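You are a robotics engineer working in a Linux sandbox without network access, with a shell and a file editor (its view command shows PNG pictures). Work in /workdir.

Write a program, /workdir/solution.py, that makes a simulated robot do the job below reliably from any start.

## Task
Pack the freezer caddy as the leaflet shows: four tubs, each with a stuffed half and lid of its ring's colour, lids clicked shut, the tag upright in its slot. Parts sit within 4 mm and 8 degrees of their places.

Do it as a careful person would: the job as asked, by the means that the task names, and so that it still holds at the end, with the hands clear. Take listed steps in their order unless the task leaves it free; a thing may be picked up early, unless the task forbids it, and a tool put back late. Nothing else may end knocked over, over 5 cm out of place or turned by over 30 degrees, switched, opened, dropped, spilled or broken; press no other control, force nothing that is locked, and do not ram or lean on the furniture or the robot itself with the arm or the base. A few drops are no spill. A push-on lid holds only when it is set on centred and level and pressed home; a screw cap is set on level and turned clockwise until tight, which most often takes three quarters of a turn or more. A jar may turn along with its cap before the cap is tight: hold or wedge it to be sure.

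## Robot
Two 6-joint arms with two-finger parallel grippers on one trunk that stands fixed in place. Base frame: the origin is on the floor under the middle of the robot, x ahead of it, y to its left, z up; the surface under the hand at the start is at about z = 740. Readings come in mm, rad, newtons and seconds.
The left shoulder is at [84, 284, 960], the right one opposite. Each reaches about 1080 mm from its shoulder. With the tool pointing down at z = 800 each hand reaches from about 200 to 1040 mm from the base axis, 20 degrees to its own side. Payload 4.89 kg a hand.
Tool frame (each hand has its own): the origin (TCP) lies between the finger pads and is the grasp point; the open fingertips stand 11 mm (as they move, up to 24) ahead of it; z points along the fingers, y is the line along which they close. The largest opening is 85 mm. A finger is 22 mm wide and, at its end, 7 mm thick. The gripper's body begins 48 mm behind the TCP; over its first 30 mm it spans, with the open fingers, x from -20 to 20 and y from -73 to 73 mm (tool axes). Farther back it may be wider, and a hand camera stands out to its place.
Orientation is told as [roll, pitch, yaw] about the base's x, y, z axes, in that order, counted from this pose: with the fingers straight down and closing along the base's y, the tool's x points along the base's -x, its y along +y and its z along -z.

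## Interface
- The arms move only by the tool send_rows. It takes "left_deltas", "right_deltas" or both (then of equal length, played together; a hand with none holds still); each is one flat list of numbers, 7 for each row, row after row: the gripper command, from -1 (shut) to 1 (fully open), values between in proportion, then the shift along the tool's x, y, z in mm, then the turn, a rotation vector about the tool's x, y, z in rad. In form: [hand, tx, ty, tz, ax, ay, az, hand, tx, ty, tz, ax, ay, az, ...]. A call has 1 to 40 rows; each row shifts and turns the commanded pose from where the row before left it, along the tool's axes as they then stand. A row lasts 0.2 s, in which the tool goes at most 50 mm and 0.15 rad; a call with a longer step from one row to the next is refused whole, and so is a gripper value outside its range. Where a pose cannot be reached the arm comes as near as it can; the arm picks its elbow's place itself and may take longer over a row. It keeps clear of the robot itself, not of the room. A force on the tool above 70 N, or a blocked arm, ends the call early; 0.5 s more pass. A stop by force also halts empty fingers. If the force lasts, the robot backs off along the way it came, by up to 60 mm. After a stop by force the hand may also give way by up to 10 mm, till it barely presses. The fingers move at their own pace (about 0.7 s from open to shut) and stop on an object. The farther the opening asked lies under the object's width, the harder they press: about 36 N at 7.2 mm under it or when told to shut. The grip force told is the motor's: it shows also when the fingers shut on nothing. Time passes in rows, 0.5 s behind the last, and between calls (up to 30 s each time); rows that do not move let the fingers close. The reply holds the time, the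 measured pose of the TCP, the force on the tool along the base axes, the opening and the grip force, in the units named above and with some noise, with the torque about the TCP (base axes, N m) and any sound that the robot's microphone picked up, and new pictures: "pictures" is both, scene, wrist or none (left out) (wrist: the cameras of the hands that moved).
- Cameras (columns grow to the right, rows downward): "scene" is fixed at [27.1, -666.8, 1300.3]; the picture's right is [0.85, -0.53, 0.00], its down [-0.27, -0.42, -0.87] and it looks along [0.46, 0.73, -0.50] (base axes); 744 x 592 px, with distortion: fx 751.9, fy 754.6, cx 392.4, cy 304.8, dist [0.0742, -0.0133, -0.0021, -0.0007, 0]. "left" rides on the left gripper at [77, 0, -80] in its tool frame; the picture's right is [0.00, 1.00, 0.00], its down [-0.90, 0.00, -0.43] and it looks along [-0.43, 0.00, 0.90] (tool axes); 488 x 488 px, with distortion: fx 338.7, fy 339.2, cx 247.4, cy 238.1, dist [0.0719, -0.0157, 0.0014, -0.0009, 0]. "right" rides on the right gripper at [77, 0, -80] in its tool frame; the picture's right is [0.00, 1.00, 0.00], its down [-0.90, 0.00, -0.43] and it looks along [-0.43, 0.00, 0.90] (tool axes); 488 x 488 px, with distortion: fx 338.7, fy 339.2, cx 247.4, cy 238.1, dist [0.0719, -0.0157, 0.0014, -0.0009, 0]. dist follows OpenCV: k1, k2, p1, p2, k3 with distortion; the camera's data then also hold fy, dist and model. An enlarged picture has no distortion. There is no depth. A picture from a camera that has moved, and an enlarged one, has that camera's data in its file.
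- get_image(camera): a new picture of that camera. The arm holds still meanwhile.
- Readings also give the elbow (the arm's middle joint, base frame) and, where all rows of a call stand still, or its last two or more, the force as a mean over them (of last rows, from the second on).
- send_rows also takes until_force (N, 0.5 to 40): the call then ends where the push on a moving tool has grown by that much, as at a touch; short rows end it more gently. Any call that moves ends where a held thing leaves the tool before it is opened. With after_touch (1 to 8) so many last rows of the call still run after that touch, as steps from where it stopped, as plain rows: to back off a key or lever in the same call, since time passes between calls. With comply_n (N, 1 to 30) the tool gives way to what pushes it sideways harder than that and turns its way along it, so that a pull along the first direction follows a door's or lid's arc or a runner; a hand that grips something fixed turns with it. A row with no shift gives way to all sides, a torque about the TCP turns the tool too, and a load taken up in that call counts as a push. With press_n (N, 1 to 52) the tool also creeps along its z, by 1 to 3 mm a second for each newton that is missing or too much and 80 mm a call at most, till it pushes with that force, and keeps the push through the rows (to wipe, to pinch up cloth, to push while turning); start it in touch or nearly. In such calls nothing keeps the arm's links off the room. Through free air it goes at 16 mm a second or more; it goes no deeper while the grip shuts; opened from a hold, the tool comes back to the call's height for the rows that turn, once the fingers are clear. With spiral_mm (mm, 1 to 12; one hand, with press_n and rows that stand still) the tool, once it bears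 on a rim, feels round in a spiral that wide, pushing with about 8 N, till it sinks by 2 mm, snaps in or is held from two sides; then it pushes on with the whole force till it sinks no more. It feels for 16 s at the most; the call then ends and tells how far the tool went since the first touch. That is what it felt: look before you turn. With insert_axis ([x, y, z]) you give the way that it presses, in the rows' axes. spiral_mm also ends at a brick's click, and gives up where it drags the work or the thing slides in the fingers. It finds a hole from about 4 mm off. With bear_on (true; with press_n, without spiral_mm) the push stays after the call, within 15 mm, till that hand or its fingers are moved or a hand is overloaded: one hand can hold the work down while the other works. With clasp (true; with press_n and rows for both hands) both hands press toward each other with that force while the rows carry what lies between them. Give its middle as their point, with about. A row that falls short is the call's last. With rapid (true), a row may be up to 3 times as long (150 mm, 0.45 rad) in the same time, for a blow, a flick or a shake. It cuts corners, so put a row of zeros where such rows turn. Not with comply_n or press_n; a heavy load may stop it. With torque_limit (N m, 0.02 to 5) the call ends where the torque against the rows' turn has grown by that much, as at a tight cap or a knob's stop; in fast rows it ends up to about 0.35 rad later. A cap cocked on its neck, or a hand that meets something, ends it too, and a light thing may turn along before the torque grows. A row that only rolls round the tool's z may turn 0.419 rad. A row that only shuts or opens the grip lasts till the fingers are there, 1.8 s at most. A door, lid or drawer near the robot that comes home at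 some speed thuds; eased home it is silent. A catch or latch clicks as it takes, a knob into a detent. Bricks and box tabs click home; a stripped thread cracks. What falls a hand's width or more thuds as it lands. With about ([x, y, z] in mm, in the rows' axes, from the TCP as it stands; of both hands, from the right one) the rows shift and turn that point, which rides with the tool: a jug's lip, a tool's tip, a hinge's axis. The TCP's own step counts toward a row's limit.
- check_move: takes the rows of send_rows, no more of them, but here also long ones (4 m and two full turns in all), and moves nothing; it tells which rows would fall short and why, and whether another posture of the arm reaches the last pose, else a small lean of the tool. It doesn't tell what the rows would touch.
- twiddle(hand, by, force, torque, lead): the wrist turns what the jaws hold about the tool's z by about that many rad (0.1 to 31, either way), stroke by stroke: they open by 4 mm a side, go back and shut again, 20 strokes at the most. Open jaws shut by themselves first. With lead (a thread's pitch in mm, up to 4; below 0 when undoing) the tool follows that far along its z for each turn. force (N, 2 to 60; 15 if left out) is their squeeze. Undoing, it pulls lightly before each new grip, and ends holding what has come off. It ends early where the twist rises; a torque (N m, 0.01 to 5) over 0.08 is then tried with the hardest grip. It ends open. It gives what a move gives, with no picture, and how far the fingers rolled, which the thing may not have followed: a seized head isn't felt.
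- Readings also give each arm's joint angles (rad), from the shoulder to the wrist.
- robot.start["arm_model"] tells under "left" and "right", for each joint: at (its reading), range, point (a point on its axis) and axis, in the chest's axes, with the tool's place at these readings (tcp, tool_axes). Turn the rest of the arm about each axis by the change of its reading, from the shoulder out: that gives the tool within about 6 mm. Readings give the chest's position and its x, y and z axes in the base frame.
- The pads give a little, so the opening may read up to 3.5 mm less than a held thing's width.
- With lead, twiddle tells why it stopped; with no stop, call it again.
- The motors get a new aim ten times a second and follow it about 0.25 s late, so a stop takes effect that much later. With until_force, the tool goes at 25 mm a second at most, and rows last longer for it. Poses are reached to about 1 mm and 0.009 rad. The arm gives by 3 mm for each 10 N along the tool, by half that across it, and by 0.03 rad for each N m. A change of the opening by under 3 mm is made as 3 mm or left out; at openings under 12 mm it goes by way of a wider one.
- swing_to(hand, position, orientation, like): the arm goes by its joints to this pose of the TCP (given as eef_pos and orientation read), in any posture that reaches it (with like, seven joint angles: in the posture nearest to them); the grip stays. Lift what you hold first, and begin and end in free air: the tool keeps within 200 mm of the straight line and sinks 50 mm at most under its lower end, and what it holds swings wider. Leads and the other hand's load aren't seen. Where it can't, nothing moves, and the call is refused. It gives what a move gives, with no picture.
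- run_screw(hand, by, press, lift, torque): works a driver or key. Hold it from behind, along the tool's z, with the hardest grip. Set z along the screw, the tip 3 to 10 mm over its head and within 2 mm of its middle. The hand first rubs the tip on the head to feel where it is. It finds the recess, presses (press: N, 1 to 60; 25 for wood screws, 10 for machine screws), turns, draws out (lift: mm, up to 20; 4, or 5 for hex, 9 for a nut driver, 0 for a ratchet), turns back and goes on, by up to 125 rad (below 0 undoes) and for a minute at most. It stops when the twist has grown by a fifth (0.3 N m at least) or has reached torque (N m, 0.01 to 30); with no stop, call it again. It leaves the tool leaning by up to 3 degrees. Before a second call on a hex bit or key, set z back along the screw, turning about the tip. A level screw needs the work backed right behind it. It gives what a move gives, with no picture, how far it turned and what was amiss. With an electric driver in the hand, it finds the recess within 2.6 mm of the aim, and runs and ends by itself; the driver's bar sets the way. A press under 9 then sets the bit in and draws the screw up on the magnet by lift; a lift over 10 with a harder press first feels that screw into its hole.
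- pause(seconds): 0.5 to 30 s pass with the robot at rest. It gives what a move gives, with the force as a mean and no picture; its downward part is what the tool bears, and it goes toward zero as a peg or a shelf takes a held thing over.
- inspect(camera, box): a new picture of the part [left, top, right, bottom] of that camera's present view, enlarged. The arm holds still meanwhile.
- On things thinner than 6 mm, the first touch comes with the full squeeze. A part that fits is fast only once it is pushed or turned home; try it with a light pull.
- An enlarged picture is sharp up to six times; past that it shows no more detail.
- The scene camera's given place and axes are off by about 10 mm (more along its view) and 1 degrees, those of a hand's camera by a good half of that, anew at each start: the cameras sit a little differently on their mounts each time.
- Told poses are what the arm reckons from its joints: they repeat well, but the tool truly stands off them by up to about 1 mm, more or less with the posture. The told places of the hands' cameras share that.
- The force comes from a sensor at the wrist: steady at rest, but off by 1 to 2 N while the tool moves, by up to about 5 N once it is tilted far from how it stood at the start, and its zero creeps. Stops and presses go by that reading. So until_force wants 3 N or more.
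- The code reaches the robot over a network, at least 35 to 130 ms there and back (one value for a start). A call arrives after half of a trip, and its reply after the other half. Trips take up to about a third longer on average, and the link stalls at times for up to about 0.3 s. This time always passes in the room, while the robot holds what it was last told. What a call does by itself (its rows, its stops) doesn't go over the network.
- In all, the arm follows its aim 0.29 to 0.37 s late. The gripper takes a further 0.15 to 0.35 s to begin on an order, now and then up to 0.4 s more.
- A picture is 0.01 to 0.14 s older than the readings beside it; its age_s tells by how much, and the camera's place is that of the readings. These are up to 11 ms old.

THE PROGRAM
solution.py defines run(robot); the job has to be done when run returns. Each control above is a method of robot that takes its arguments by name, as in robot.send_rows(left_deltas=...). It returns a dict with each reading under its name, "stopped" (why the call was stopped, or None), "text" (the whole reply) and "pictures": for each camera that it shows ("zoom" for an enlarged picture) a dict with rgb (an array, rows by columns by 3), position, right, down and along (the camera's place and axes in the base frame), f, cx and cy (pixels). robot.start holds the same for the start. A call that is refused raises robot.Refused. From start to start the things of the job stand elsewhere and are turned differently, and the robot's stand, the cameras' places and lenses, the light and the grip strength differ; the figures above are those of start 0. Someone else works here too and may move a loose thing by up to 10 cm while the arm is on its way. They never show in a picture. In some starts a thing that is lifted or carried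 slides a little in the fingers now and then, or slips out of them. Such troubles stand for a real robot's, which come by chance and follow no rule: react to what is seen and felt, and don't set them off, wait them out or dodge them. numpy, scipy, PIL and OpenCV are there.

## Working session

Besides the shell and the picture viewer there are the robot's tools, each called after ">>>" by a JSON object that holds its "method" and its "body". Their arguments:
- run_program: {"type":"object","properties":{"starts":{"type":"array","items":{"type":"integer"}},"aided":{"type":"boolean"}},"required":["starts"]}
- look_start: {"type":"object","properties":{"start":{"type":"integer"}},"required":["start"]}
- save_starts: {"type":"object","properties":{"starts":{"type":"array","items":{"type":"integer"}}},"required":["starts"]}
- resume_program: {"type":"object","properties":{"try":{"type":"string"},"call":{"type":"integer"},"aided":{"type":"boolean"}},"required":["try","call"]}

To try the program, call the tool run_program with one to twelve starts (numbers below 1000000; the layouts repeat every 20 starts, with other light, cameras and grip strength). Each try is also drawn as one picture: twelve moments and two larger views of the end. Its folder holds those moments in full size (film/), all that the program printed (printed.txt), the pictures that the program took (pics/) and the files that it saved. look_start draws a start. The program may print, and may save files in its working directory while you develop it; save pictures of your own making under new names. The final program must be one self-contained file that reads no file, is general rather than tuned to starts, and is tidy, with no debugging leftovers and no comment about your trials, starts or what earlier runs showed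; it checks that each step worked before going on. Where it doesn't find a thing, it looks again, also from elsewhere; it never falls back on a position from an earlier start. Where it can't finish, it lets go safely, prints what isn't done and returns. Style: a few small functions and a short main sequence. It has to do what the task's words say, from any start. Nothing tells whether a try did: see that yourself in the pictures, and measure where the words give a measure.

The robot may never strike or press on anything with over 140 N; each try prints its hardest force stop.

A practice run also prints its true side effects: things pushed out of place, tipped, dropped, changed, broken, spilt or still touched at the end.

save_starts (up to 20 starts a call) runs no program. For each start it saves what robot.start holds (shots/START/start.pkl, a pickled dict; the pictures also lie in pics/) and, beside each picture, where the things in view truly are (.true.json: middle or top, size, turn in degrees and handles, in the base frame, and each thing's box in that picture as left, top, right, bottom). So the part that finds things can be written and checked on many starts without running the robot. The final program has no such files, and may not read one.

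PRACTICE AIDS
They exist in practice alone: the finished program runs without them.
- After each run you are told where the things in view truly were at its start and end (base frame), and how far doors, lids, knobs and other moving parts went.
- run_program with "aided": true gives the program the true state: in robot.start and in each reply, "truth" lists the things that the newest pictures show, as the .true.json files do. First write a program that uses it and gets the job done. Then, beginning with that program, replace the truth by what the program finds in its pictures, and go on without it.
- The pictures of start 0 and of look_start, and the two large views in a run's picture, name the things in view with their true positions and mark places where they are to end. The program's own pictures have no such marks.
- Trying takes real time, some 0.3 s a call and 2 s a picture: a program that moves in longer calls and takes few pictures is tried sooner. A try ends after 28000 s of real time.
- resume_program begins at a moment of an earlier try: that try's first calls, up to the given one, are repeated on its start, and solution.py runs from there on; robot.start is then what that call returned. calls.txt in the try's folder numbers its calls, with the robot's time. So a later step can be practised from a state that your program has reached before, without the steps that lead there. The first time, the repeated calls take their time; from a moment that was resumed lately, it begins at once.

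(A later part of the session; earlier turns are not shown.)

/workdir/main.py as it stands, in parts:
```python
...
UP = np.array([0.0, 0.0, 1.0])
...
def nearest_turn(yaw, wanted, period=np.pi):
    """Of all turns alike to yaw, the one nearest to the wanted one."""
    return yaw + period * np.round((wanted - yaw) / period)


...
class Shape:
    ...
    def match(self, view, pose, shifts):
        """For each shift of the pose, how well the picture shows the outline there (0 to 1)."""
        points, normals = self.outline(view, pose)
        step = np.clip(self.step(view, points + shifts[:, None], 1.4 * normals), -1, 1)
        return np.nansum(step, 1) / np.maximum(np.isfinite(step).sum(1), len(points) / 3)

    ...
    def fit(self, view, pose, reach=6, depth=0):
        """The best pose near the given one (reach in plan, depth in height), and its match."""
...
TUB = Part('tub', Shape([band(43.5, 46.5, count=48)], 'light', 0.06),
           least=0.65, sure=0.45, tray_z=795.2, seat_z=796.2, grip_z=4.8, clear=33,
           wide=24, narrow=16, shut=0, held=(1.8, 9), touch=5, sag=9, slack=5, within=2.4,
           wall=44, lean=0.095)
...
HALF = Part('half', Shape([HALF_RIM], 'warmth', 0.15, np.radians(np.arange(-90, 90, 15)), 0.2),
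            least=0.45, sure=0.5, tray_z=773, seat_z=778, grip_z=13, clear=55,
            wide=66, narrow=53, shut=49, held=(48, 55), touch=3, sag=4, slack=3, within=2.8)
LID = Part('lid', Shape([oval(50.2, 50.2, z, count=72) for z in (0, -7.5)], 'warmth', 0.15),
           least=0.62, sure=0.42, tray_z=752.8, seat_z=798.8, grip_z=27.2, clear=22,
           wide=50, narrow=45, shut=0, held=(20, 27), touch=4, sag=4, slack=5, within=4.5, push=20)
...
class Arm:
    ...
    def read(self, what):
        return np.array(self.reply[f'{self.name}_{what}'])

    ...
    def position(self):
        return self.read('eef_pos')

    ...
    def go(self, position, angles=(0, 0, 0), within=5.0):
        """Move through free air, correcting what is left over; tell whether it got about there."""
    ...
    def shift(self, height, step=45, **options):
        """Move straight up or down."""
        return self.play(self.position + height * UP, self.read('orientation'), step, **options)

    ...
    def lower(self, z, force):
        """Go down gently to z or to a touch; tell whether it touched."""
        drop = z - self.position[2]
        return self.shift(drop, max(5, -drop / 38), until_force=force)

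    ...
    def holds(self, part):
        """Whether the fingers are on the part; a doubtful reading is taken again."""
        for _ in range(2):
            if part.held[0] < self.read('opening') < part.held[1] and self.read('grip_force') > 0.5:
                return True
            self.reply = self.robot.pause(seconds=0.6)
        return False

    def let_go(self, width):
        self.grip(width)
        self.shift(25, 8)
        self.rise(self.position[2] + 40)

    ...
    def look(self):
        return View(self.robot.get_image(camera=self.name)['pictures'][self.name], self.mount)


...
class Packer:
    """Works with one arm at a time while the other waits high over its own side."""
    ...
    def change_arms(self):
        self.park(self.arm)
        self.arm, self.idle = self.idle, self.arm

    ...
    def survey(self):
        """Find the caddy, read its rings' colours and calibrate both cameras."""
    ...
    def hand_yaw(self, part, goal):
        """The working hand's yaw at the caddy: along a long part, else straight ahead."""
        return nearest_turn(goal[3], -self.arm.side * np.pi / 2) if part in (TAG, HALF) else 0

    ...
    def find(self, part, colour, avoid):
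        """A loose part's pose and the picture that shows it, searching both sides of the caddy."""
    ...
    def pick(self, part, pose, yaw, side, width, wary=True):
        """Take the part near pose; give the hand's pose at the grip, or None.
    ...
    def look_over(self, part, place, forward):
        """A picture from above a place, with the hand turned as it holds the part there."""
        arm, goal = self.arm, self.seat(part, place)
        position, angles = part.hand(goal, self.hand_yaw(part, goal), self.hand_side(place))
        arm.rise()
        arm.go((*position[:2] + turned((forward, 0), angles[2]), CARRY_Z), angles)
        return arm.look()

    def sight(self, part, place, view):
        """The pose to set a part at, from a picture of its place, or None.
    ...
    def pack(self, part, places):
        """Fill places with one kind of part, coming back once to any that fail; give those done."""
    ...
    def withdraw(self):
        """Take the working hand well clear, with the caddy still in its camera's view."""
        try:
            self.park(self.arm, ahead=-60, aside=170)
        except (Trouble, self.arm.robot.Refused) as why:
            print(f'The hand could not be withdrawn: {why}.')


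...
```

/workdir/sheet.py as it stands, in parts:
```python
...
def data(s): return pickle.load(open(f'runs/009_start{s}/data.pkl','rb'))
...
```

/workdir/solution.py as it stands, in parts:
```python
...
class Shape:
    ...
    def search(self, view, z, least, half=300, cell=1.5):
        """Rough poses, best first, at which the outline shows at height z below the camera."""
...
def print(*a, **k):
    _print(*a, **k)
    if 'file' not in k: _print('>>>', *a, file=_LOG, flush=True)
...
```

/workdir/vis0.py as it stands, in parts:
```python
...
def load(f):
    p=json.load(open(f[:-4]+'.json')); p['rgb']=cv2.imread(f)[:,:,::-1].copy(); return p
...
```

```bash
cd /workdir && n=$(grep -n "not in its place" runs/021_start419/log.txt | cut -d: -f1); sed -n "$((n-26)),$((n+30))p" runs/021_start419/log.txt | cut -c1-200; python3 stats.py runs/021_*
```

```text
r 330.9 look_over<examine [482.9, 101.8, 905.4] [0.004, -0.005, 1.569] e [-0.0, -0.8, 0.4] F [1.0, 0.4, -0.7] op 53.5 0.0 
    FIT 61 examine<fill half [483.4, 93.6, 778.0] 269.9 d [0.6, 1.0, 0.0] 0.2 q 0.99
    FIT 61 examine<fill tub [483.1, 92.8, 796.2] 269.7 d [0.3, 0.2, 0.0] -0.0 q 0.93
r 334.5 find<take [455.0, -291.0, 1121.4] [-0.008, -0.003, -0.005] e [-1.6, 1.6, 1.4] F [0.3, 0.8, -0.2] op 53.5 0.0 
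    FIT 62 find<take half [377.5, -346.6, 773.0] 7.4 d [-0.0, 0.4, 0.0] 7.4 q 0.86
r 337.4 pick<take [376.7, -345.7, 851.5] [0.002, 0.002, 0.127] e [-0.8, 0.9, 0.5] F [0.6, 1.2, -0.5] op 65.5 0.0 
    FIT 63 pick<take half [377.8, -346.4, 773.0] 7.5 d [0.3, 0.2, 0.0] 0.1 q 1.0
r 338.6 pick<take [378.9, -346.1, 820.9] [0.0, 0.0, 0.136] e [1.1, 0.3, -0.1] F [0.2, 1.0, -0.5] op 65.5 0.1 
r 339.8 pick<take [377.4, -346.6, 821.1] [0.0, 0.0, 0.127] e [-0.4, -0.2, 0.1] F [0.4, 1.1, -0.4] op 65.5 0.0 
r 342.3 lower<pick [377.5, -346.8, 785.6] [0.0, 0.0, 0.127] e [0.1, -0.2, -0.4] F [0.1, 0.8, 0.1] op 65.5 0.1 
    FIT 64 pick<take half [377.3, -346.3, 773.0] 8.1 d [-0.4, 0.1, 0.0] 0.6 q 0.68
r 344.1 grip<pick [377.5, -346.8, 785.9] [0.0, 0.0, 0.127] e [0.0, 0.0, 0.3] F [0.1, 0.6, 0.7] op 50.4 4.8 
r 346.2 pick<take [376.9, -346.4, 850.6] [0.0, 0.0, 0.127] e [-0.6, 0.4, -0.3] F [0.6, 0.5, -1.4] op 50.4 4.8 
r 347.8 rise<look_over [377.1, -346.6, 904.4] [0.0, 0.0, 0.127] e [0.2, -0.2, -0.6] F [0.3, 1.0, -1.2] op 50.4 4.6 
r 349.9 look_over<aim [440.5, -115.6, 906.0] [0.002, 0.002, 0.997] e [-42.1, -153.2, 1.0] F [0.8, 0.5, 0.2] op 48.6 0.1 ['heard: thud', 'stopped in row 8 (right hand): the held thing left the tool; th
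r 351.8 look_over<aim [482.6, 37.9, 905.0] [-0.002, -0.001, 1.565] e [-0.0, 0.3, 0.0] F [0.4, 0.8, -0.4] op 48.6 0.1 
    FIT 65 sight<aim caddy [536.4, 37.5, 766.0] 269.5 d [-0.2, 0.1, 0.0] -0.2 q 0.49
    FIT 65 sight<aim tub [481.7, -17.6, 796.2] 269.5 d [-0.2, -0.5, 0.0] -0.0 q 1.0
r 353.2 line_up<deliver [481.9, -17.9, 880.1] [-0.002, -0.003, 1.564] e [0.1, -0.6, 0.1] F [0.0, 1.0, -0.5] op 48.6 0.0 
r 354.4 line_up<deliver [481.0, -17.2, 846.4] [0.002, 0.006, 1.564] e [-0.8, 0.1, 0.4] F [-0.3, 0.8, -0.9] op 48.6 0.1 
r 355.5 line_up<deliver [481.8, -17.7, 845.5] [-0.002, -0.003, 1.555] e [-0.0, -0.4, -0.5] F [0.0, 1.0, -0.5] op 48.6 0.0 
r 361.6 rise<look_over [482.4, -16.6, 905.4] [-0.002, -0.003, 1.555] e [0.6, 1.1, 0.4] F [-0.1, 0.6, -0.3] op 48.6 0.1 
r 362.8 look_over<examine [481.6, -7.5, 904.2] [-0.002, -0.002, 1.564] e [-0.4, -0.5, -0.8] F [0.6, 0.9, -0.2] op 48.6 0.1 
    FIT 66 examine<fill half [481.9, -17.0, 778.0] 269.5 d [0.0, 0.0, 0.0] 0.0 q 0.0
r 364.0 look_over<examine [482.5, 33.1, 905.2] [0.002, 0.007, 1.564] e [0.1, 0.1, 0.2] F [0.6, 0.3, -0.5] op 48.6 0.0 
    FIT 67 examine<fill half [481.9, -17.0, 778.0] 269.5 d [0.0, 0.0, 0.0] 0.0 q 0.0
>>> The half is not in its place yet; trying again.
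r 367.6 find<take [456.6, -293.5, 1118.3] [0.007, -0.002, 0.002] e [0.2, -1.0, -1.7] F [0.3, 1.1, -0.9] op 48.6 0.2 
    FIT 68 find<take half [376.5, -160.5, 773.0] 41.3 d [-0.2, 0.3, 0.0] -3.7 q 0.64
r 370.4 pick<take [376.1, -161.0, 851.5] [0.0, 0.003, 0.719] e [-0.4, -0.5, 0.5] F [0.6, 0.3, 0.1] op 66.8 0.1 
    FIT 69 pick<take half [376.0, -159.0, 773.0] 41.5 d [-0.5, 1.5, 0.0] 0.2 q 0.64
r 371.6 pick<take [375.9, -158.9, 820.8] [0.0, 0.003, 0.719] e [-0.1, 0.1, -0.2] F [0.7, 0.7, -0.2] op 66.8 0.1 
r 374.0 lower<pick [375.5, -158.2, 785.5] [0.0, 0.003, 0.719] e [-0.4, 0.7, -0.5] F [0.6, 1.2, 0.5] op 66.8 0.0 
    FIT 70 pick<take half [376.3, -158.1, 773.0] 39.2 d [0.3, 0.9, 0.0] -2.3 q 0.51
r 375.6 grip<pick [375.6, -158.3, 785.6] [-0.002, 0.003, 0.719] e [0.1, -0.1, 0.1] F [0.8, 0.5, 0.5] op 49.7 2.3 
r 377.8 pick<take [375.5, -158.6, 850.5] [0.0, 0.003, 0.719] e [-0.1, -0.3, -0.1] F [0.4, 1.1, -1.5] op 49.3 2.0 
r 379.3 rise<look_over [375.6, -158.7, 905.2] [0.0, 0.003, 0.719] e [0.1, -0.1, 0.2] F [0.8, 1.0, -1.7] op 49.3 1.9 
r 381.6 look_over<aim [481.5, 38.2, 904.8] [0.002, 0.0, 1.569] e [-0.9, 0.2, -0.2] F [-0.1, 0.7, -0.9] op 49.3 1.6 
    FIT 71 sight<aim caddy [536.1, 37.5, 766.0] 269.5 d [-0.3, 0.0, 0.0] -0.0 q 0.42
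    FIT 71 sight<aim tub [481.6, -17.7, 796.2] 269.5 d [-0.1, -0.6, 0.0] 0.0 q 1.0
r 383.1 line_up<deliver [481.3, -17.2, 880.2] [0.002, 0.0, 1.559] e [-0.3, 0.1, 0.2] F [0.0, 1.6, -0.8] op 49.3 2.1 
r 384.2 line_up<deliver [482.0, -17.5, 846.1] [0.002, 0.0, 1.559] e [0.4, -0.2, 0.1] F [-0.4, -0.5, -0.7] op 49.3 2.0 
    FIT 72 line_up<deliver half [481.0, -16.5, 832.6] 267.2 d [-0.6, 0.8, -0.4] -2.3 q 0.49
r 385.4 line_up<deliver [483.2, -17.8, 845.9] [-0.008, 0.003, 1.605] e [0.6, 0.5, -0.6] F [0.1, 0.6, -1.1] op 49.3 1.8 
r 386.5 line_up<deliver [482.2, -18.5, 847.2] [0.0, 0.0, 1.606] e [-0.4, -0.2, 0.7] F [0.1, 0.3, -0.9] op 49.3 1.6 
    FIT 73 line_up<deliver half [480.5, -18.9, 834.5] 269.8 d [-1.1, -1.6, 1.5] 0.3 q 0.49
r 387.7 line_up<deliver [483.0, -16.9, 845.6] [0.0, 0.0, 1.597] e [-0.3, 0.0, -0.1] F [0.2, 0.1, -0.6] op 49.3 2.6 
    FIT 74 line_up<deliver half [481.7, -17.3, 833.0] 269.3 d [0.1, 0.0, 0.0] -0.2 q 0.5
r 391.2 lower<set_in [483.5, -16.7, 788.6] [0.0, 0.0, 1.597] e [0.5, 0.2, 6.0] F [0.3, 0.9, -1.5] op 49.7 1.9 ['stopped in row 14 (right hand): the force on the tool changed by as mu']
r 392.5 grip<let_go [483.3, -16.7, 789.7] [0.0, 0.0, 1.597] e [-0.2, 0.0, 1.1] F [0.4, 0.8, -0.9] op 53.2 0.1 
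r 394.2 let_go<deliver [483.3, -16.9, 814.2] [0.0, 0.0, 1.597] e [0.0, -0.2, -0.5] F [0.6, 1.0, -0.3] op 53.2 0.1 
r 395.6 rise<let_go [483.5, -16.6, 854.4] [0.0, 0.0, 1.597] e [0.2, 0.3, 0.2] F [-0.2, 1.0, -0.7] op 53.2 0.1 
r 397.1 rise<look_over [483.1, -17.1, 905.0] [0.0, 0.0, 1.597] e [-0.4, -0.5, 0.0] F [0.7, 0.8, -0.8] op 53.2 0.0 
r 398.2 look_over<examine [481.9, -6.7, 904.9] [0.0, 0.0, 1.56] e [0.2, 0.3, -0.1] F [0.4, 0.3, -0.3] op 53.2 0.0 
    FIT 75 examine<fill half [481.2, -19.6, 778.0] 267.6 d [-0.4, -2.6, 0.0] -1.9 q 0.61
    FIT 75 examine<fill tub [482.1, -17.5, 796.2] 269.5 d [0.4, -0.5, 0.0] 0.0 q 0.91
r 401.8 find<take [456.2, -292.7, 1120.0] [-0.002, -0.004, -0.002] e [0.1, -0.2, 0.0] F [0.0, 1.2, -0.4] op 53.2 0.2 
half - goal l                    n= 16 mean [ 0.02 -1.29] sd [0.71 0.8 ] r50 1.6 r95 2.5 max 2.8
half - goal r                    n= 16 mean [-0.11 -0.35] sd [0.45 1.09] r50 0.8 r95 2.6 max 2.6
half - tub l                     n= 16 mean [ 0.04 -0.52] sd [0.62 0.65] r50 0.8 r95 1.8 max 1.8
half - tub r                     n= 16 mean [-0.04 -0.64] sd [0.52 0.73] r50 0.9 r95 1.8 max 2.3
lid - goal                       n= 32 mean [ 0.57 -0.37] sd [1.   0.91] r50 1.2 r95 2.5 max 3.0
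lid - tub before                 n= 32 mean [0.37 0.06] sd [0.66 0.43] r50 0.6 r95 1.9 max 2.0
tub after half - before l        n= 16 mean [0.25 0.01] sd [0.44 0.27] r50 0.4 r95 1.1 max 1.2
tub after half - before r        n= 16 mean [0.21 0.29] sd [0.28 0.23] r50 0.5 r95 0.7 max 0.8
tub at aim - goal l              n= 16 mean [-0.28 -0.79] sd [0.72 0.75] r50 1.2 r95 1.9 max 2.1
tub at aim - goal r              n= 49 mean [ 0.04 -0.29] sd [0.7  0.93] r50 0.9 r95 1.9 max 3.7
tub placed - goal, side +1       n= 17 mean [ 0.15 -0.38] sd [0.83 0.52] r50 0.9 r95 1.7 max 2.4
tub placed - goal, side -1       n= 16 mean [-0.05 -0.61] sd [0.59 0.62] r50 1.0 r95 1.6 max 1.6
```

```bash
cd /workdir && python3 - <<'EOF'
import pickle, numpy as np, cv2
D=pickle.load(open('runs/021_start419/data.pkl','rb'))
def crop(i,box=(100,130,390,420)):
    im=D[i]['pic']['rgb']
    if box: im=cv2.resize(im[box[1]:box[3],box[0]:box[2]],(488,488),interpolation=cv2.INTER_CUBIC)
    return cv2.putText(im.copy(),str(i),(5,25),0,0.7,(0,0,255),2)
ims=[crop(63),crop(68,None),crop(69),crop(70),crop(75,(100,30,390,320)),crop(61,(100,30,390,320))]
cv2.imwrite('my/v7.png',np.vstack([np.hstack(ims[:3]),np.hstack(ims[3:])])[...,::-1])
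EOF
```

```text
(no output)
```

View /workdir/my/v7.png

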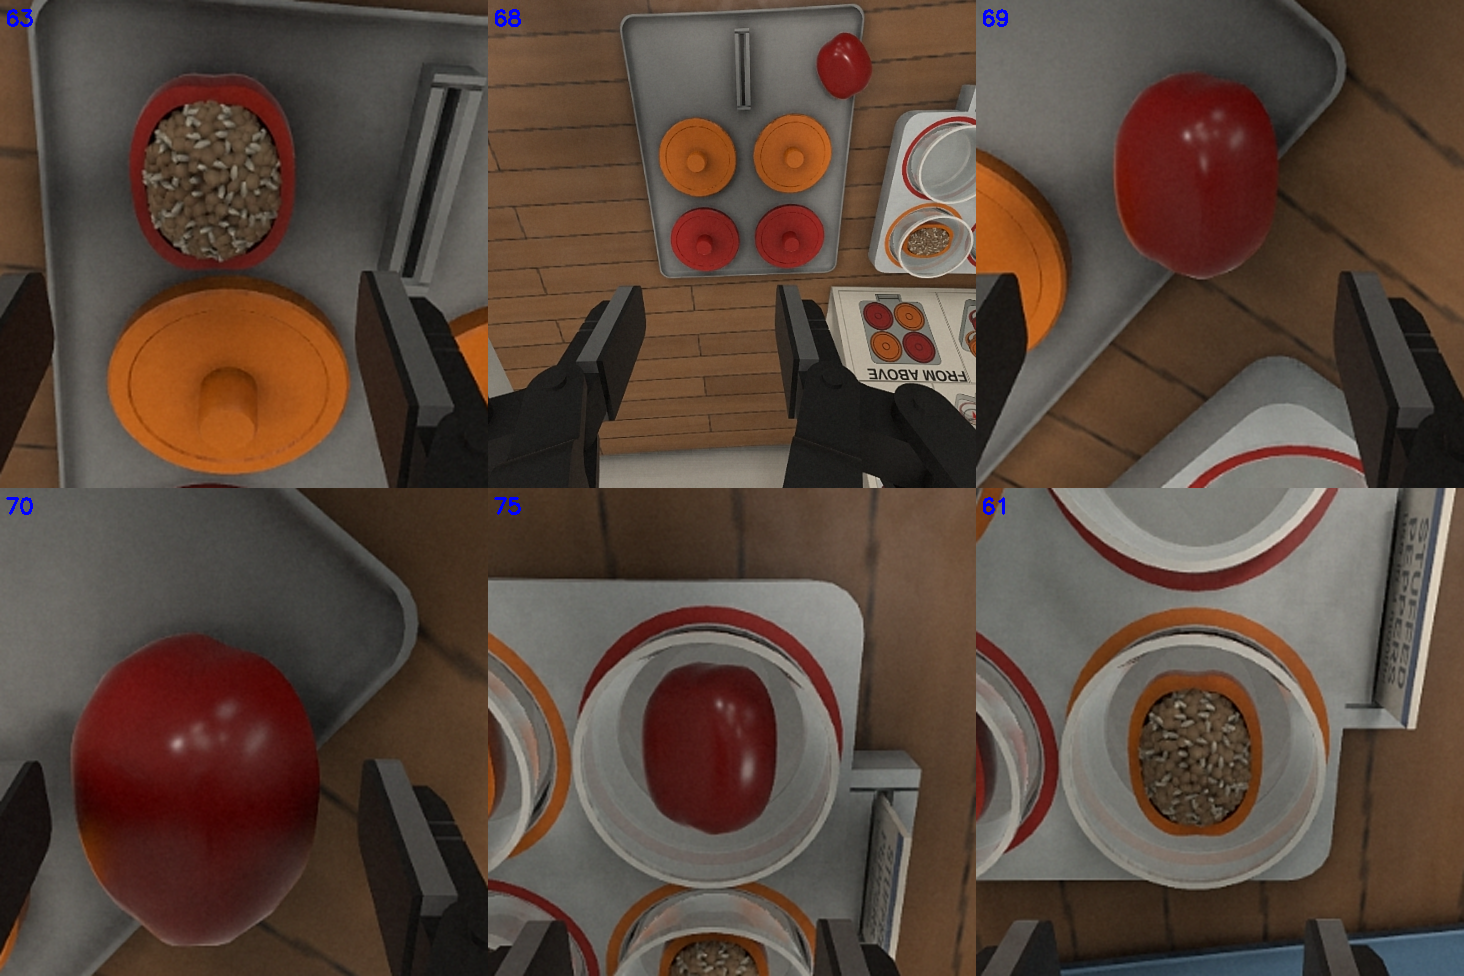

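```bash
cd /workdir && cp main.py my/main_v6.py && cat > slips.py <<'EOF'
import sys,re,ast,glob
import numpy as np
n=0; dz=[]
for d in sorted(glob.glob('runs/*')):
    try: L=open(d+'/log.txt').read().split('\n')
    except FileNotFoundError: continue
    src=open(d+'/solution.py').read()
    if 'development only' in src or 'inject' in src.lower() or 'line_up' not in src: continue
    n+=1; part=None; t0=None; first=False
    for i,l in enumerate(L):
        m=re.match(r'\s+FIT (\d+) (\S+) (\S+) (\[.*?\]) (\S+) d (\[.*?\]) (\S+) q (\S+)',l)
        if m and m[2].startswith('pick'): part=m[3]; first=True
        if m and m[2].startswith('line_up') and m[3]=='half' and first:
            first=False; dd=ast.literal_eval(m[6]); dz.append(dd[2])
            if dd[2]<-1.4 or abs(float(m[7]))>3: print('   slide',d[5:],dd,m[7],m[8])
        if l[:2] in ('l ','r '):
            w=l.split()
            if w[2].startswith('grip<pick'): t0=float(w[1]); g=l.split(' op ')[1][:10]
            elif ('left the tool' in l or 'thud' in l) and 'let_go' not in w[2]:
                print(d[5:],part,'+%.1fs'%(float(w[1])-t0),w[2],w[5],'grip',g,'->',l.split(' op ')[1][:50])
print(n,'runs; dz',np.mean(dz).round(2),np.std(dz).round(2),len(dz))
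EOF
python3 slips.py
```

```text
   slide 011_start0 [-0.1, -0.1, -3.5] 3.3 0.97
   slide 012_start1 [0.3, 0.0, -2.3] -4.6 0.98
   slide 013_start32 [-0.0, 1.8, 0.9] -3.2 0.94
   slide 013_start35 [0.6, 1.0, -1.5] -2.9 0.96
   slide 013_start35 [0.6, 1.3, -3.2] -5.5 0.92
013_start35 half +1.6s rise<pick 850.8] grip 50.8 4.1  -> 49.3 0.0 ['stopped in row 4 (right hand): the held
013_start35 half +1.8s rise<pick 850.1] grip 50.8 3.9  -> 49.3 0.1 ['stopped in row 4 (right hand): the held
   slide 015_start103 [0.3, -0.5, -1.8] -1.2 0.98
   slide 015_start105 [-0.1, 0.4, -2.7] -5.6 0.95
   slide 015_start112 [-0.4, 0.1, -1.9] -3.5 0.99
   slide 016_start213 [0.4, 0.9, -1.6] 2.6 0.95
016_start213 half +2.4s pick<take 851.4] grip 50.7 4.1  -> 49.1 0.0 ['stopped in row 7 (right hand): the held
   slide 016_start213 [-0.5, -0.8, -2.1] 3.7 0.98
   slide 016_start215 [-0.2, 0.3, -0.4] -5.4 0.98
   slide 016_start217 [-0.9, 0.2, -1.9] -6.8 0.91
016_start217 half +2.0s pick<take 852.2] grip 50.5 6.3  -> 49.3 0.2 ['stopped in row 7 (right hand): the held
016_start217 half +1.5s pick<take 838.0] grip 50.5 4.4  -> 48.7 0.1 ['stopped in row 5 (right hand): the held
   slide 016_start217 [-0.1, -0.7, -2.8] -4.7 0.99
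   slide 016_start227 [-0.3, 1.0, -3.1] -1.8 0.95
016_start227 half +3.3s rise<look_over 904.4] grip 50.8 4.0  -> 49.1 0.1 ['stopped in row 4 (right hand): the held
   slide 016_start35 [0.4, 2.0, -1.0] -5.1 0.95
   slide 019_start306 [-0.2, 0.4, -1.6] -0.1 0.98
019_start309 half +1.8s pick<take 850.7] grip 50.7 4.1  -> 48.9 0.1 ['stopped in row 7 (left hand): the held 
   slide 019_start309 [0.8, 1.5, -1.8] -3.5 0.94
   slide 019_start310 [1.0, 1.5, -1.9] -2.9 0.91
   slide 019_start310 [0.3, -0.5, -4.2] -6.1 0.99
019_start312 half +2.8s pick<take 850.5] grip 59.3 0.0  -> 49.2 0.1 ['stopped in row 7 (right hand): the held
   slide 019_start312 [-0.1, -0.2, -2.2] 3.9 0.99
   slide 021_start419 [1.2, 1.0, -2.2] -3.9 0.96
   slide 021_start419 [-0.5, -0.5, -0.3] -4.4 1.0
021_start419 half +5.8s look_over<aim 906.0] grip 50.4 4.8  -> 48.6 0.1 ['heard: thud', 'stopped in row 8 (right 
61 runs; dz -0.13 0.89 245
```

```bash
cd /workdir && cat > slips2.py <<'EOF'
import sys,re,ast,glob
import numpy as np
A=[]
for d in sorted(glob.glob('runs/01[3-9]*')+glob.glob('runs/02*')):
    try: L=open(d+'/log.txt').read().split('\n')
    except FileNotFoundError: continue
    src=open(d+'/solution.py').read()
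    if 'development only' in src or 'inject' in src.lower(): continue
    out=[]; part=None
    for i,l in enumerate(L):
        m=re.match(r'\s+FIT (\d+) (\S+) (\S+) (\[.*?\]) (\S+) d (\[.*?\]) (\S+) q (\S+)',l)
        if m and m[2].startswith('pick'): part=m[3]; first=True
        if m and m[2].startswith('line_up') and first:
            first=False; dd=ast.literal_eval(m[6]); out.append('%s%+.0f'%(part[0].upper(),dd[2]))
        if 'lower<set_in' in l and part in('tub','tag'):
            z=float(re.search(r', ([\d.]+)\]',l)[1]); out.append('%s%+.0f'%(part[:2],z-(801 if part=='tub' else 805)))
        if 'left the tool' in l and not l.split()[2].startswith('grip'): out.append('OUT')
    s=' '.join(out)
    if re.search(r'H-[2-9]|OUT',s): print(d[5:],s)
EOF
python3 slips2.py; cat hg.py | head -30
```

```text
013_start35 ta-1 tu+1 tu+1 tu+1 tu-0 H-2 H-3 OUT OUT H-0 H+0 L+0 L-0 L-0 L+1
015_start103 ta+0 tu-1 tu+1 tu-0 tu-0 H+0 H+0 H-2 H+0 L-0 L+0 L-0 L+1
015_start105 ta-1 tu+0 tu+0 tu-1 tu+0 H-3 H+0 H+0 H-1 L-2 L-0 L-0 L+0
015_start112 ta+5 tu+1 tu+0 tu+2 tu+1 H+0 H-1 H+0 H-2 L-1 L+1 L-0 L-1
016_start213 ta-1 tu-0 tu+2 tu+3 tu+0 H-1 H-2 OUT H-0 H-2 L+0 L+0 L+0 L+0
016_start217 ta-1 tu+0 tu-0 tu+0 tu+0 H+1 H-2 OUT OUT H+1 H-3 L+1 L+0 L+0 L-0
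016_start227 ta+1 tu+1 tu+2 tu-0 tu-0 H-3 H+1 H-0 OUT H-0 L-0 L-0 L-0 L-1
019_start306 ta+1 tu-1 tu-0 tu+1 tu+0 H+0 H+0 H-0 H-2 L+0 L+0 L-0 L+0
019_start309 ta-0 tu+0 tu-1 tu-0 tu+0 OUT H-2 H-0 H-0 H+1 L+0 L-2 L-1 L-0
019_start310 ta+0 tu-0 tu+0 tu+3 tu+0 H+1 H-2 H-4 H-1 L+0 L-1 L-0 L+0
019_start312 ta-0 tu-1 tu+1 tu-1 tu+0 H+0 H+0 OUT H+1 H-2 L+0 L+1 L-0 L+0
021_start419 ta-0 tu-0 tu-0 tu-1 tu-0 H+0 H-2 H-0 OUT H-0 L+0 L+0 L+0 L-0
import sys,re
import numpy as np
for d in sys.argv[1:]:
    L=open(d+'/log.txt').read().split('\n'); out=[]; cur=None
    for l in L:
        if 'pick' in l and ' half [' in l: cur=[]; out.append(cur) ; continue
        if cur is not None and ' op ' in l:
            o,f=map(float,l.split(' op ')[1].split()[:2])
            if 'let_go' in l: cur=None
            elif 47<o<54: cur.append((o,f))
    print(d[5:],' | '.join(f'{np.median([o for o,f in c]):.1f}: {c[0][1]:.1f}>{np.median([f for o,f in c]):.1f} ({min(f for o,f in c):.1f}-{max(f for o,f in c):.1f})' for c in out if c))
```

```bash
cd /workdir && cat > probe.py <<'EOF'

# ---- development only: how deep do the fingers go into a tub
def _run(robot):
    p = Packer(robot)
    p.survey(); p.pack(TUB, ['well 1'])
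    arm = p.arm
    for w in (50, 52, 53.5, 56):
        goal = p.sight(LID, 'well 1', p.look_over(HALF, 'well 1', 55))
        yaw = p.hand_yaw(HALF, goal)
        arm.width = w
        arm.go((*goal[:2], 815), (0, 0, yaw), 0.6)
        arm.lower(795, 3)
        for z in np.arange(793, 770, -2):
            t = arm.lower(z, 3)
            if t: break
        print(w, arm.read('opening'), t, arm.position.round(1), (arm.position - goal[:3]).round(1), arm.read('ft_force'))
        if w == 53.5:
            im = robot.inspect(camera='scene', box=[250, 150, 550, 450])
            arm.look()
    p.withdraw()
EOF
cat main.py dbg.py probe.py > solution.py
```

```text
(no output)
```

>>> {"method": "run_program", "body": {"starts": [0]}}

```text
start 0: the program crashed; ended at 127 s after 86 calls; force stops 0; side effects: tub is still touched; picture: runs/022_start0/film.png
truly, at the start (base frame, mm): freezer caddy middle [489.0, 126.0, 753.0], turned 93.0 degrees; freezer tub middle [592.0, 522.0, 770.0], turned -120.0 degrees; red stuffed half middle [356.0, 530.0, 763.0], turned 3.0 degrees; freezer tub middle [585.0, 370.0, 770.0], turned 160.0 degrees; orange stuffed half middle [378.0, -106.0, 763.0], turned -4.0 degrees; freezer tub middle [458.0, 506.0, 770.0], turned -95.0 degrees; orange stuffed half middle [343.0, 375.0, 763.0], turned -14.0 degrees; freezer tub middle [448.0, 382.0, 770.0], turned -95.0 degrees; red stuffed half middle [364.0, -260.0, 763.0], turned 72.0 degrees; freezer tag middle [385.0, -180.0, 772.0], turned 2.0 degrees; red tub lid middle [602.0, -109.0, 759.0], turned -88.0 degrees; orange tub lid middle [482.0, -114.0, 759.0], turned -88.0 degrees; orange tub lid middle [487.0, -238.0, 759.0], turned -88.0 degrees;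 red tub lid middle [607.0, -233.0, 759.0], turned -88.0 degrees; grey lid tray middle [497.0, -175.0, 749.0], turned -88.0 degrees; blue tub tray middle [465.0, 443.0, 746.0], turned -95.0 degrees
truly, at the end (base frame, mm): freezer caddy middle [489.0, 126.0, 753.0], turned 93.0 degrees; freezer tub middle [592.0, 522.0, 770.0], turned -120.0 degrees; red stuffed half middle [356.0, 530.0, 763.0], turned 3.0 degrees; freezer tub middle [585.0, 370.0, 770.0], turned 160.0 degrees; orange stuffed half middle [378.0, -106.0, 763.0], turned -4.0 degrees; freezer tub middle [458.0, 506.0, 770.0], turned -95.0 degrees; orange stuffed half middle [343.0, 375.0, 763.0], turned -14.0 degrees; freezer tub middle [425.0, 13.0, 897.0], turned -98.0 degrees; red stuffed half middle [364.0, -260.0, 763.0], turned 72.0 degrees; freezer tag middle [385.0, -180.0, 772.0], turned 2.0 degrees; red tub lid middle [602.0, -109.0, 759.0], turned -88.0 degrees; orange tub lid middle [482.0, -114.0, 759.0], turned -88.0 degrees; orange tub lid middle [487.0, -238.0, 759.0], turned -88.0 degrees; red tub lid middle [607.0, -233.0, 759.0], turned -88.0 degrees; grey lid tray middle [497.0, -175.0, 749.0], turned -88.0 degrees; freezer leaflet middle [799.0, 143.0, 873.0], turned -91.0 degrees
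50 50.1 True [421.8  65.7 778.5] [ -0.3  -0.  -20.3] [ 0.3 -0.4  1.2]
52 52.8 True [422.2  65.5 778.7] [  0.2  -0.2 -20.1] [ 0.8  0.  -0.1]
Traceback (most recent call last):
  File "solution.py", line 828, in run
    try: _run(robot)
         ~~~~^^^^^^^
  File "solution.py", line 838, in _run
    yaw = p.hand_yaw(HALF, goal)
  File "solution.py", line 519, in hand_yaw
    return nearest_turn(goal[3], -self.arm.side * np.pi / 2) if part in (TAG, HALF) else 0
                        ~~~~^^^
TypeError: 'NoneType' object is not subscriptable
```

```bash
cd /workdir && grep -A32 "examine<fill tub" runs/022_start0/log.txt | cut -c1-130 | sed 's/\[0\.[0-9]*, .*\] e/e/' | tail -30; cp runs/022_start0/film/11_*.png my/v8.png; ls runs/022_start0/pics | tail -3
```

```text
l 91.9  [421.7, 66.4, 815.1] [-0.002, 0.002, -1.527] e [-0.4, 0.7, 0.1] F [0.5, -0.4, -0.5] op 50.1 0.1 
l 93.0  [422.1, 64.7, 815.0] [-0.002, 0.002, -1.527] e [0.0, -1.0, 0.0] F [-0.1, -0.3, -0.8] op 50.1 0.0 
l 94.2  [422.6, 65.6, 815.1] e [0.5, -0.1, 0.1] F [0.2, 0.1, -0.4] op 50.1 0.1 
l 96.1 lower [422.0, 65.8, 794.8] e [-0.6, 0.2, -0.2] F [0.4, 0.1, 0.1] op 50.1 0.0 
l 97.2 lower [422.0, 66.1, 793.1] e [0.0, 0.3, 0.1] F [0.0, -0.4, 0.2] op 50.1 0.0 
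l 98.3 lower [421.7, 66.0, 790.9] e [-0.3, -0.1, -0.1] F [0.9, 0.0, 0.6] op 50.1 0.1 
l 99.5 lower [421.9, 65.8, 789.0] e [0.2, -0.2, 0.0] F [0.9, 0.2, 0.4] op 50.1 0.1 
l 100.6 lower [422.0, 65.8, 786.9] e [0.1, 0.0, -0.1] F [0.2, -0.1, 0.1] op 50.1 0.2 
l 101.7 lower [421.9, 65.8, 784.9] e [-0.1, 0.0, -0.1] F [0.5, 0.4, 0.0] op 50.1 0.0 
l 102.8 lower [421.9, 65.9, 783.0] e [0.0, 0.1, 0.0] F [0.6, -0.3, 0.3] op 50.1 0.1 
l 104.0 lower [421.9, 65.8, 781.1] e [0.0, -0.1, 0.1] F [0.6, -0.1, 0.2] op 50.1 0.0 
l 105.1 lower [421.8, 65.8, 779.0] e [-0.1, 0.0, 0.0] F [0.6, -0.4, 0.5] op 50.1 0.0 
l 106.3 lower [421.8, 65.7, 778.5] e [0.0, -0.1, 1.5] F [0.3, -0.4, 1.2] op 50.1 0.2 ['stopped in row 2 (l
>>> 50 50.1 True [421.8  65.7 778.5] [ -0.3  -0.  -20.3] [ 0.3 -0.4  1.2]
l 108.4 rise<look_over [421.5, 65.6, 905.3] e [-0.3, -0.1, 0.3] F [0.4, -0.1, -0.5] op 50.1 0.1 
l 109.7 look_over [426.0, 11.8, 904.7] [-0.002, 0.003, -1.527] e [0.5, -0.3, -0.3] F [0.7, 0.2, -0.4] op 50.1 0.1 
    FIT 19 sight tub [422.0, 65.7, 796.2] 92.6 d [-1.0, -1.4, 0.0] 0.0 q 0.62
l 111.3  [421.6, 65.9, 815.4] e [-0.4, 0.2, 0.4] F [0.9, -0.3, -0.7] op 52.8 0.1 
l 113.2 lower [421.7, 65.7, 794.8] e [0.1, -0.2, -0.2] F [0.9, 0.1, 0.0] op 52.8 0.2 
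l 114.4 lower [421.8, 65.7, 792.8] e [0.1, 0.0, -0.2] F [1.0, 0.0, -0.3] op 52.8 0.2 
l 115.5 lower [421.5, 65.6, 790.8] e [-0.3, -0.1, -0.2] F [1.1, -0.2, 0.2] op 52.8 0.0 
l 116.6 lower [421.6, 65.5, 788.7] e [0.1, -0.1, -0.3] F [0.5, 0.2, -0.1] op 52.8 0.0 
l 117.8 lower [421.5, 65.5, 787.9] e [-0.1, 0.0, 0.9] F [0.6, 0.3, -0.1] op 52.8 0.0 
l 118.9 lower [421.5, 65.6, 784.6] e [0.0, 0.1, -0.4] F [1.1, 0.2, -0.1] op 52.8 0.0 
l 120.0 lower [421.9, 65.7, 782.6] e [0.4, 0.1, -0.4] F [1.3, -0.2, 0.7] op 52.8 0.1 
l 121.1 lower [421.9, 65.6, 781.2] e [0.0, -0.1, 0.2] F [1.0, -0.3, 0.4] op 52.8 0.0 
l 122.3 lower [422.1, 65.8, 779.3] e [0.2, 0.2, 0.3] F [1.3, -0.1, 0.1] op 52.8 0.0 
l 123.3 lower [422.2, 65.5, 778.7] e [0.1, -0.3, 1.7] F [0.8, 0.0, -0.1] op 52.8 0.1 ['stopped in row 2 (l
>>> 52 52.8 True [422.2  65.5 778.7] [  0.2  -0.2 -20.1] [ 0.8  0.  -0.1]
l 125.5 rise<look_over [421.7, 65.6, 904.8] e [-0.5, 0.1, -0.2] F [0.3, -0.4, -0.4] op 52.8 0.0 
090_left.png
106_left.json
106_left.png
```

```bash
cd /workdir && cat > probe.py <<'EOF'

# ---- development only: how well does a grip hold a half
def _run(robot):
    p = Packer(robot)
    p.survey()
    res = []
    for k in range(20):
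        HALF.grip_z = (13, 8)[k % 2]
        try:
            pose, view = p.find(HALF, ('red', 'orange')[k // 2 % 2], [])
        except Trouble:
            break
        arm = p.arm
        grip = p.pick(HALF, pose, nearest_turn(pose[3], 0), 1, HALF.wide)
        if grip is None:
            res.append(f"{HALF.grip_z}:{'OUT' if arm.width == HALF.shut else 'miss'}"); continue
        f = float(arm.read('grip_force'))
        for turn in (1.2, 0, 1.2, 0):
            arm.go(grip[0] + 50 * UP, grip[1] + (0, 0, turn))
        if not arm.holds(HALF):
            res.append(f'{HALF.grip_z}:OUT2'); continue
        over = np.r_[arm.position - HALF.grip_z * UP, grip[1][2]]
        seen, q = HALF.shape.fit(arm.look(), over, 8, depth=2)
        res.append(f'{HALF.grip_z}:{f:.1f}N/{seen[2] - over[2]:+.0f}')
        arm.go(grip[0] + 12 * UP, grip[1], 1)
        arm.lower(grip[0][2] - 5, 3)
        arm.let_go(60)
    print(' '.join(res[0::2])); print(' '.join(res[1::2]))
    p.withdraw()
EOF
cat main.py dbg.py probe.py > solution.py
```

```text
(no output)
```

>>> {"method": "run_program", "body": {"starts": [35,217,419,312]}}

```text
start 35: the program ran to its end; ended at 737 s after 461 calls; force stops 0; side effects: none; picture: runs/023_start35/film.png
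truly, at the start (base frame, mm): freezer caddy middle [544.0, 32.0, 753.0], turned -88.0 degrees; freezer tub middle [605.0, 413.0, 770.0], turned -80.0 degrees; red stuffed half middle [382.0, 391.0, 763.0], turned 18.0 degrees; freezer tub middle [626.0, 291.0, 770.0], turned -80.0 degrees; orange stuffed half middle [422.0, -186.0, 763.0], turned -5.0 degrees; freezer tub middle [487.0, 392.0, 770.0], turned -80.0 degrees; orange stuffed half middle [408.0, 237.0, 763.0], turned 1.0 degrees; freezer tub middle [508.0, 270.0, 770.0], turned -80.0 degrees; red stuffed half middle [417.0, -362.0, 763.0], turned -21.0 degrees; freezer tag middle [427.0, -260.0, 772.0], turned 1.0 degrees; red tub lid middle [646.0, -194.0, 759.0], turned -89.0 degrees; orange tub lid middle [526.0, -196.0, 759.0], turned -89.0 degrees; orange tub lid middle [529.0, -320.0, 759.0], turned -89.0 degrees; red tub lid middle [649.0, -318.0, 759.0], turned -89.0 degrees; grey lid tray middle [539.0, -258.0, 749.0], turned -89.0 degrees; blue tub tray middle [509.0, 333.0, 746.0], turned -80.0 degrees
truly, at the end (base frame, mm): freezer caddy middle [544.0, 32.0, 753.0], turned -88.0 degrees; freezer tub middle [605.0, 413.0, 770.0], turned -80.0 degrees; red stuffed half middle [382.0, 391.0, 763.0], turned 18.0 degrees; freezer tub middle [626.0, 291.0, 770.0], turned -80.0 degrees; orange stuffed half middle [419.0, -182.0, 763.0], turned 6.0 degrees; freezer tub middle [487.0, 392.0, 770.0], turned -80.0 degrees; orange stuffed half middle [408.0, 237.0, 763.0], turned 1.0 degrees; freezer tub middle [508.0, 270.0, 770.0], turned -80.0 degrees; red stuffed half middle [416.0, -359.0, 763.0], turned -15.0 degrees; freezer tag middle [427.0, -260.0, 772.0], turned 1.0 degrees; red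 tub lid middle [646.0, -194.0, 759.0], turned -89.0 degrees; orange tub lid middle [526.0, -196.0, 759.0], turned -89.0 degrees; orange tub lid middle [529.0, -320.0, 759.0], turned -89.0 degrees; red tub lid middle [649.0, -318.0, 759.0], turned -89.0 degrees
13:4.2N/+1 13:4.8N/+0 13:4.0N/+1 13:4.4N/-0 13:4.5N/-3 13:4.5N/-1 13:4.3N/-0 13:4.5N/-1 13:5.4N/+1 13:4.4N/+1
8:4.0N/-0 8:4.3N/+0 8:3.9N/+0 8:4.6N/-3 8:4.3N/-0 8:4.5N/-0 8:4.8N/+1 8:4.5N/-3 8:4.0N/-0 8:4.4N/+1

start 217: the program ran to its end; ended at 670 s after 437 calls; force stops 0; side effects: none; picture: runs/023_start217/film.png
truly, at the start (base frame, mm): freezer caddy middle [504.0, 90.0, 753.0], turned -86.0 degrees; freezer tub middle [596.0, 459.0, 770.0], turned -84.0 degrees; red stuffed half middle [371.0, 453.0, 763.0], turned 14.0 degrees; freezer tub middle [616.0, 347.0, 770.0], turned -3.0 degrees; orange stuffed half middle [426.0, -159.0, 763.0], turned -3.0 degrees; freezer tub middle [477.0, 447.0, 770.0], turned -84.0 degrees; orange stuffed half middle [387.0, 298.0, 763.0], turned -3.0 degrees; freezer tub middle [489.0, 324.0, 770.0], turned -84.0 degrees; red stuffed half middle [433.0, -307.0, 763.0], turned 8.0 degrees; freezer tag middle [433.0, -233.0, 772.0], turned 3.0 degrees; red tub lid middle [650.0, -161.0, 759.0], turned -87.0 degrees; orange tub lid middle [530.0, -167.0, 759.0], turned -87.0 degrees; orange tub lid middle [536.0, -291.0, 759.0], turned -87.0 degrees; red tub lid middle [656.0, -285.0, 759.0], turned -87.0 degrees; freezer leaflet middle [814.0, 152.0, 873.0], turned -97.0 degrees; grey lid tray middle [545.0, -228.0, 749.0], turned -87.0 degrees
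truly, at the end (base frame, mm): freezer caddy middle [504.0, 90.0, 753.0], turned -86.0 degrees; freezer tub middle [596.0, 459.0, 770.0], turned -84.0 degrees; red stuffed half middle [371.0, 453.0, 763.0], turned 14.0 degrees; freezer tub middle [616.0, 347.0, 770.0], turned -3.0 degrees; orange stuffed half middle [426.0, -190.0, 763.0], turned 2.0 degrees; freezer tub middle [477.0, 447.0, 770.0], turned -84.0 degrees; orange stuffed half middle [387.0, 298.0, 763.0], turned -3.0 degrees; freezer tub middle [489.0, 324.0, 770.0], turned -84.0 degrees; red stuffed half middle [428.0, -308.0, 763.0], turned 5.0 degrees; freezer tag middle [434.0, -235.0, 772.0], turned 3.0 degrees; red tub lid middle [650.0, -161.0, 759.0], turned -87.0 degrees; orange tub lid middle [530.0, -167.0, 759.0], turned -87.0 degrees; orange tub lid middle [536.0, -291.0, 759.0], turned -87.0 degrees; red tub lid middle [656.0, -285.0, 759.0], turned -87.0 degrees; blue tub tray middle [495.0, 387.0, 746.0], turned -84.0 degrees
13:3.9N/-1 13:4.2N/-1 13:3.9N/-1 13:4.0N/-2 13:3.9N/-1 13:3.9N/-1 13:3.9N/-1 13:3.0N/-0 13:3.8N/-0 13:miss
8:3.6N/-1 8:3.5N/-1 8:3.5N/-0 8:3.9N/-1 8:3.3N/-0 8:3.4N/-1 8:3.7N/+0 8:3.4N/-1 8:3.9N/-1 8:miss

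start 419: the program ran to its end; ended at 720 s after 457 calls; force stops 0; side effects: none; picture: runs/023_start419/film.png
truly, at the start (base frame, mm): freezer caddy middle [523.0, 37.0, 753.0], turned -90.0 degrees; freezer tub middle [555.0, 434.0, 770.0], turned 41.0 degrees; red stuffed half middle [333.0, 402.0, 763.0], turned 15.0 degrees; freezer tub middle [591.0, 264.0, 770.0], turned 125.0 degrees; orange stuffed half middle [372.0, -199.0, 763.0], turned -4.0 degrees; freezer tub middle [438.0, 398.0, 770.0], turned -83.0 degrees; orange stuffed half middle [351.0, 247.0, 763.0], turned -2.0 degrees; freezer tub middle [452.0, 275.0, 770.0], turned -83.0 degrees; red stuffed half middle [378.0, -347.0, 763.0], turned 7.0 degrees; freezer tag middle [379.0, -273.0, 772.0], turned 2.0 degrees; red tub lid middle [597.0, -203.0, 759.0], turned -88.0 degrees; orange tub lid middle [477.0, -207.0, 759.0], turned -88.0 degrees; orange tub lid middle [481.0, -331.0, 759.0], turned -88.0 degrees; red tub lid middle [601.0, -326.0, 759.0], turned -88.0 degrees; grey lid tray middle [491.0, -269.0, 749.0], turned -88.0 degrees; freezer leaflet middle [785.0, 81.0, 873.0], turned -91.0 degrees
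truly, at the end (base frame, mm): freezer caddy middle [523.0, 37.0, 753.0], turned -90.0 degrees; freezer tub middle [555.0, 434.0, 770.0], turned 41.0 degrees; red stuffed half middle [333.0, 402.0, 763.0], turned 15.0 degrees; freezer tub middle [591.0, 264.0, 770.0], turned 125.0 degrees; orange stuffed half middle [373.0, -195.0, 763.0], turned -24.0 degrees; freezer tub middle [438.0, 398.0, 770.0], turned -83.0 degrees; orange stuffed half middle [351.0, 247.0, 763.0], turned -2.0 degrees; freezer tub middle [452.0, 275.0, 770.0], turned -83.0 degrees; red stuffed half middle [374.0, -359.0, 763.0], turned 2.0 degrees; freezer tag middle [379.0, -273.0, 772.0], turned 2.0 degrees; red tub lid middle [597.0, -203.0, 759.0], turned -88.0 degrees; orange tub lid middle [477.0, -207.0, 759.0], turned -88.0 degrees; orange tub lid middle [481.0, -331.0, 759.0], turned -88.0 degrees; red tub lid middle [601.0, -326.0, 759.0], turned -88.0 degrees
13:4.7N/-5 13:4.1N/-1 13:3.1N/-1 13:4.4N/-1 13:OUT 13:4.5N/-3 13:3.7N/+1 13:4.4N/-1 13:3.8N/-0 13:4.8N/-1
8:3.6N/-2 8:3.4N/-0 8:3.2N/-4 8:3.6N/-1 8:3.6N/+0 8:3.9N/-2 8:3.3N/+0 8:3.3N/+1 8:3.6N/+0 8:3.4N/-1

start 312: the program ran to its end; ended at 714 s after 470 calls; force stops 0; side effects: none; picture: runs/023_start312/film.png
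truly, at the start (base frame, mm): freezer caddy middle [585.0, 137.0, 753.0], turned 94.0 degrees; freezer tub middle [647.0, 535.0, 770.0], turned -78.0 degrees; red stuffed half middle [424.0, 505.0, 763.0], turned 20.0 degrees; freezer tub middle [672.0, 414.0, 770.0], turned -78.0 degrees; orange stuffed half middle [476.0, -103.0, 763.0], turned -2.0 degrees; freezer tub middle [529.0, 510.0, 770.0], turned -78.0 degrees; orange stuffed half middle [456.0, 352.0, 763.0], turned 3.0 degrees; freezer tub middle [555.0, 389.0, 770.0], turned -78.0 degrees; red stuffed half middle [485.0, -250.0, 763.0], turned 9.0 degrees; freezer tag middle [484.0, -176.0, 772.0], turned 4.0 degrees; red tub lid middle [700.0, -101.0, 759.0], turned -86.0 degrees; orange tub lid middle [580.0, -108.0, 759.0], turned -86.0 degrees; orange tub lid middle [588.0, -232.0, 759.0], turned -86.0 degrees; red tub lid middle [708.0, -224.0, 759.0], turned -86.0 degrees; blue tub tray middle [554.0, 452.0, 746.0], turned -78.0 degrees; grey lid tray middle [596.0, -169.0, 749.0], turned -86.0 degrees
truly, at the end (base frame, mm): freezer caddy middle [585.0, 137.0, 753.0], turned 94.0 degrees; freezer tub middle [647.0, 535.0, 770.0], turned -78.0 degrees; red stuffed half middle [424.0, 505.0, 763.0], turned 20.0 degrees; freezer tub middle [672.0, 414.0, 770.0], turned -78.0 degrees; orange stuffed half middle [474.0, -99.0, 763.0], turned 2.0 degrees; freezer tub middle [529.0, 510.0, 770.0], turned -78.0 degrees; orange stuffed half middle [456.0, 352.0, 763.0], turned 3.0 degrees; freezer tub middle [555.0, 389.0, 770.0], turned -78.0 degrees; red stuffed half middle [481.0, -248.0, 763.0], turned 8.0 degrees; freezer tag middle [484.0, -176.0, 772.0], turned 4.0 degrees; red tub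 lid middle [700.0, -101.0, 759.0], turned -86.0 degrees; orange tub lid middle [580.0, -108.0, 759.0], turned -86.0 degrees; orange tub lid middle [588.0, -232.0, 759.0], turned -86.0 degrees; red tub lid middle [708.0, -224.0, 759.0], turned -86.0 degrees; blue tub tray middle [554.0, 452.0, 746.0], turned -78.0 degrees
13:4.1N/-1 13:3.3N/-0 13:4.6N/-1 13:3.1N/+0 13:3.7N/-0 13:3.7N/-1 13:3.5N/-1 13:3.7N/-0 13:3.3N/-0 13:4.8N/-3
8:3.7N/-0 8:4.6N/-1 8:3.1N/-1 8:5.1N/-4 8:3.2N/+1 8:4.0N/-2 8:2.9N/-0 8:2.8N/-1 8:4.5N/-1 8:3.4N/-0
```

```bash
cd /workdir && cat > probe.py <<'EOF'

# ---- development only: how well does a grip hold a half
def _run(robot):
    p = Packer(robot)
    p.survey()
    res = []
    HALF.grip_z = 8
    for k in range(48):
        if k == 24: p.change_arms()
        try:
            if k % 12 == 0 or lost: pose, view = p.find(HALF, ('red', 'orange')[k // 12 % 2], [])
        except Trouble:
            break
        arm = p.arm; lost = True
        grip = p.pick(HALF, pose, nearest_turn(pose[3], 0), 1, HALF.wide)
        if grip is None:
            res.append('OUT' if arm.width == HALF.shut else 'miss'); continue
        for turn in (1.2, 0):
            arm.go(grip[0] + 50 * UP, grip[1] + (0, 0, turn))
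        if not arm.holds(HALF):
            res.append('OUT2'); continue
        over = np.r_[arm.position - HALF.grip_z * UP, grip[1][2]]
        seen, q = HALF.shape.fit(arm.look(), over, 8, depth=4)
        res.append(f'{seen[2] - over[2]:.0f}'.replace('-0', '0'))
        arm.go(grip[0] + 12 * UP, grip[1], 1)
        arm.lower(grip[0][2] - 5, 3)
        arm.grip(60); arm.shift(30); lost = False
        pose = np.r_[grip[0][:2], HALF.tray_z, grip[1][2]]
    print(' '.join(res))
    p.withdraw()
EOF
cat main.py dbg.py probe.py > solution.py
```

```text
(no output)
```

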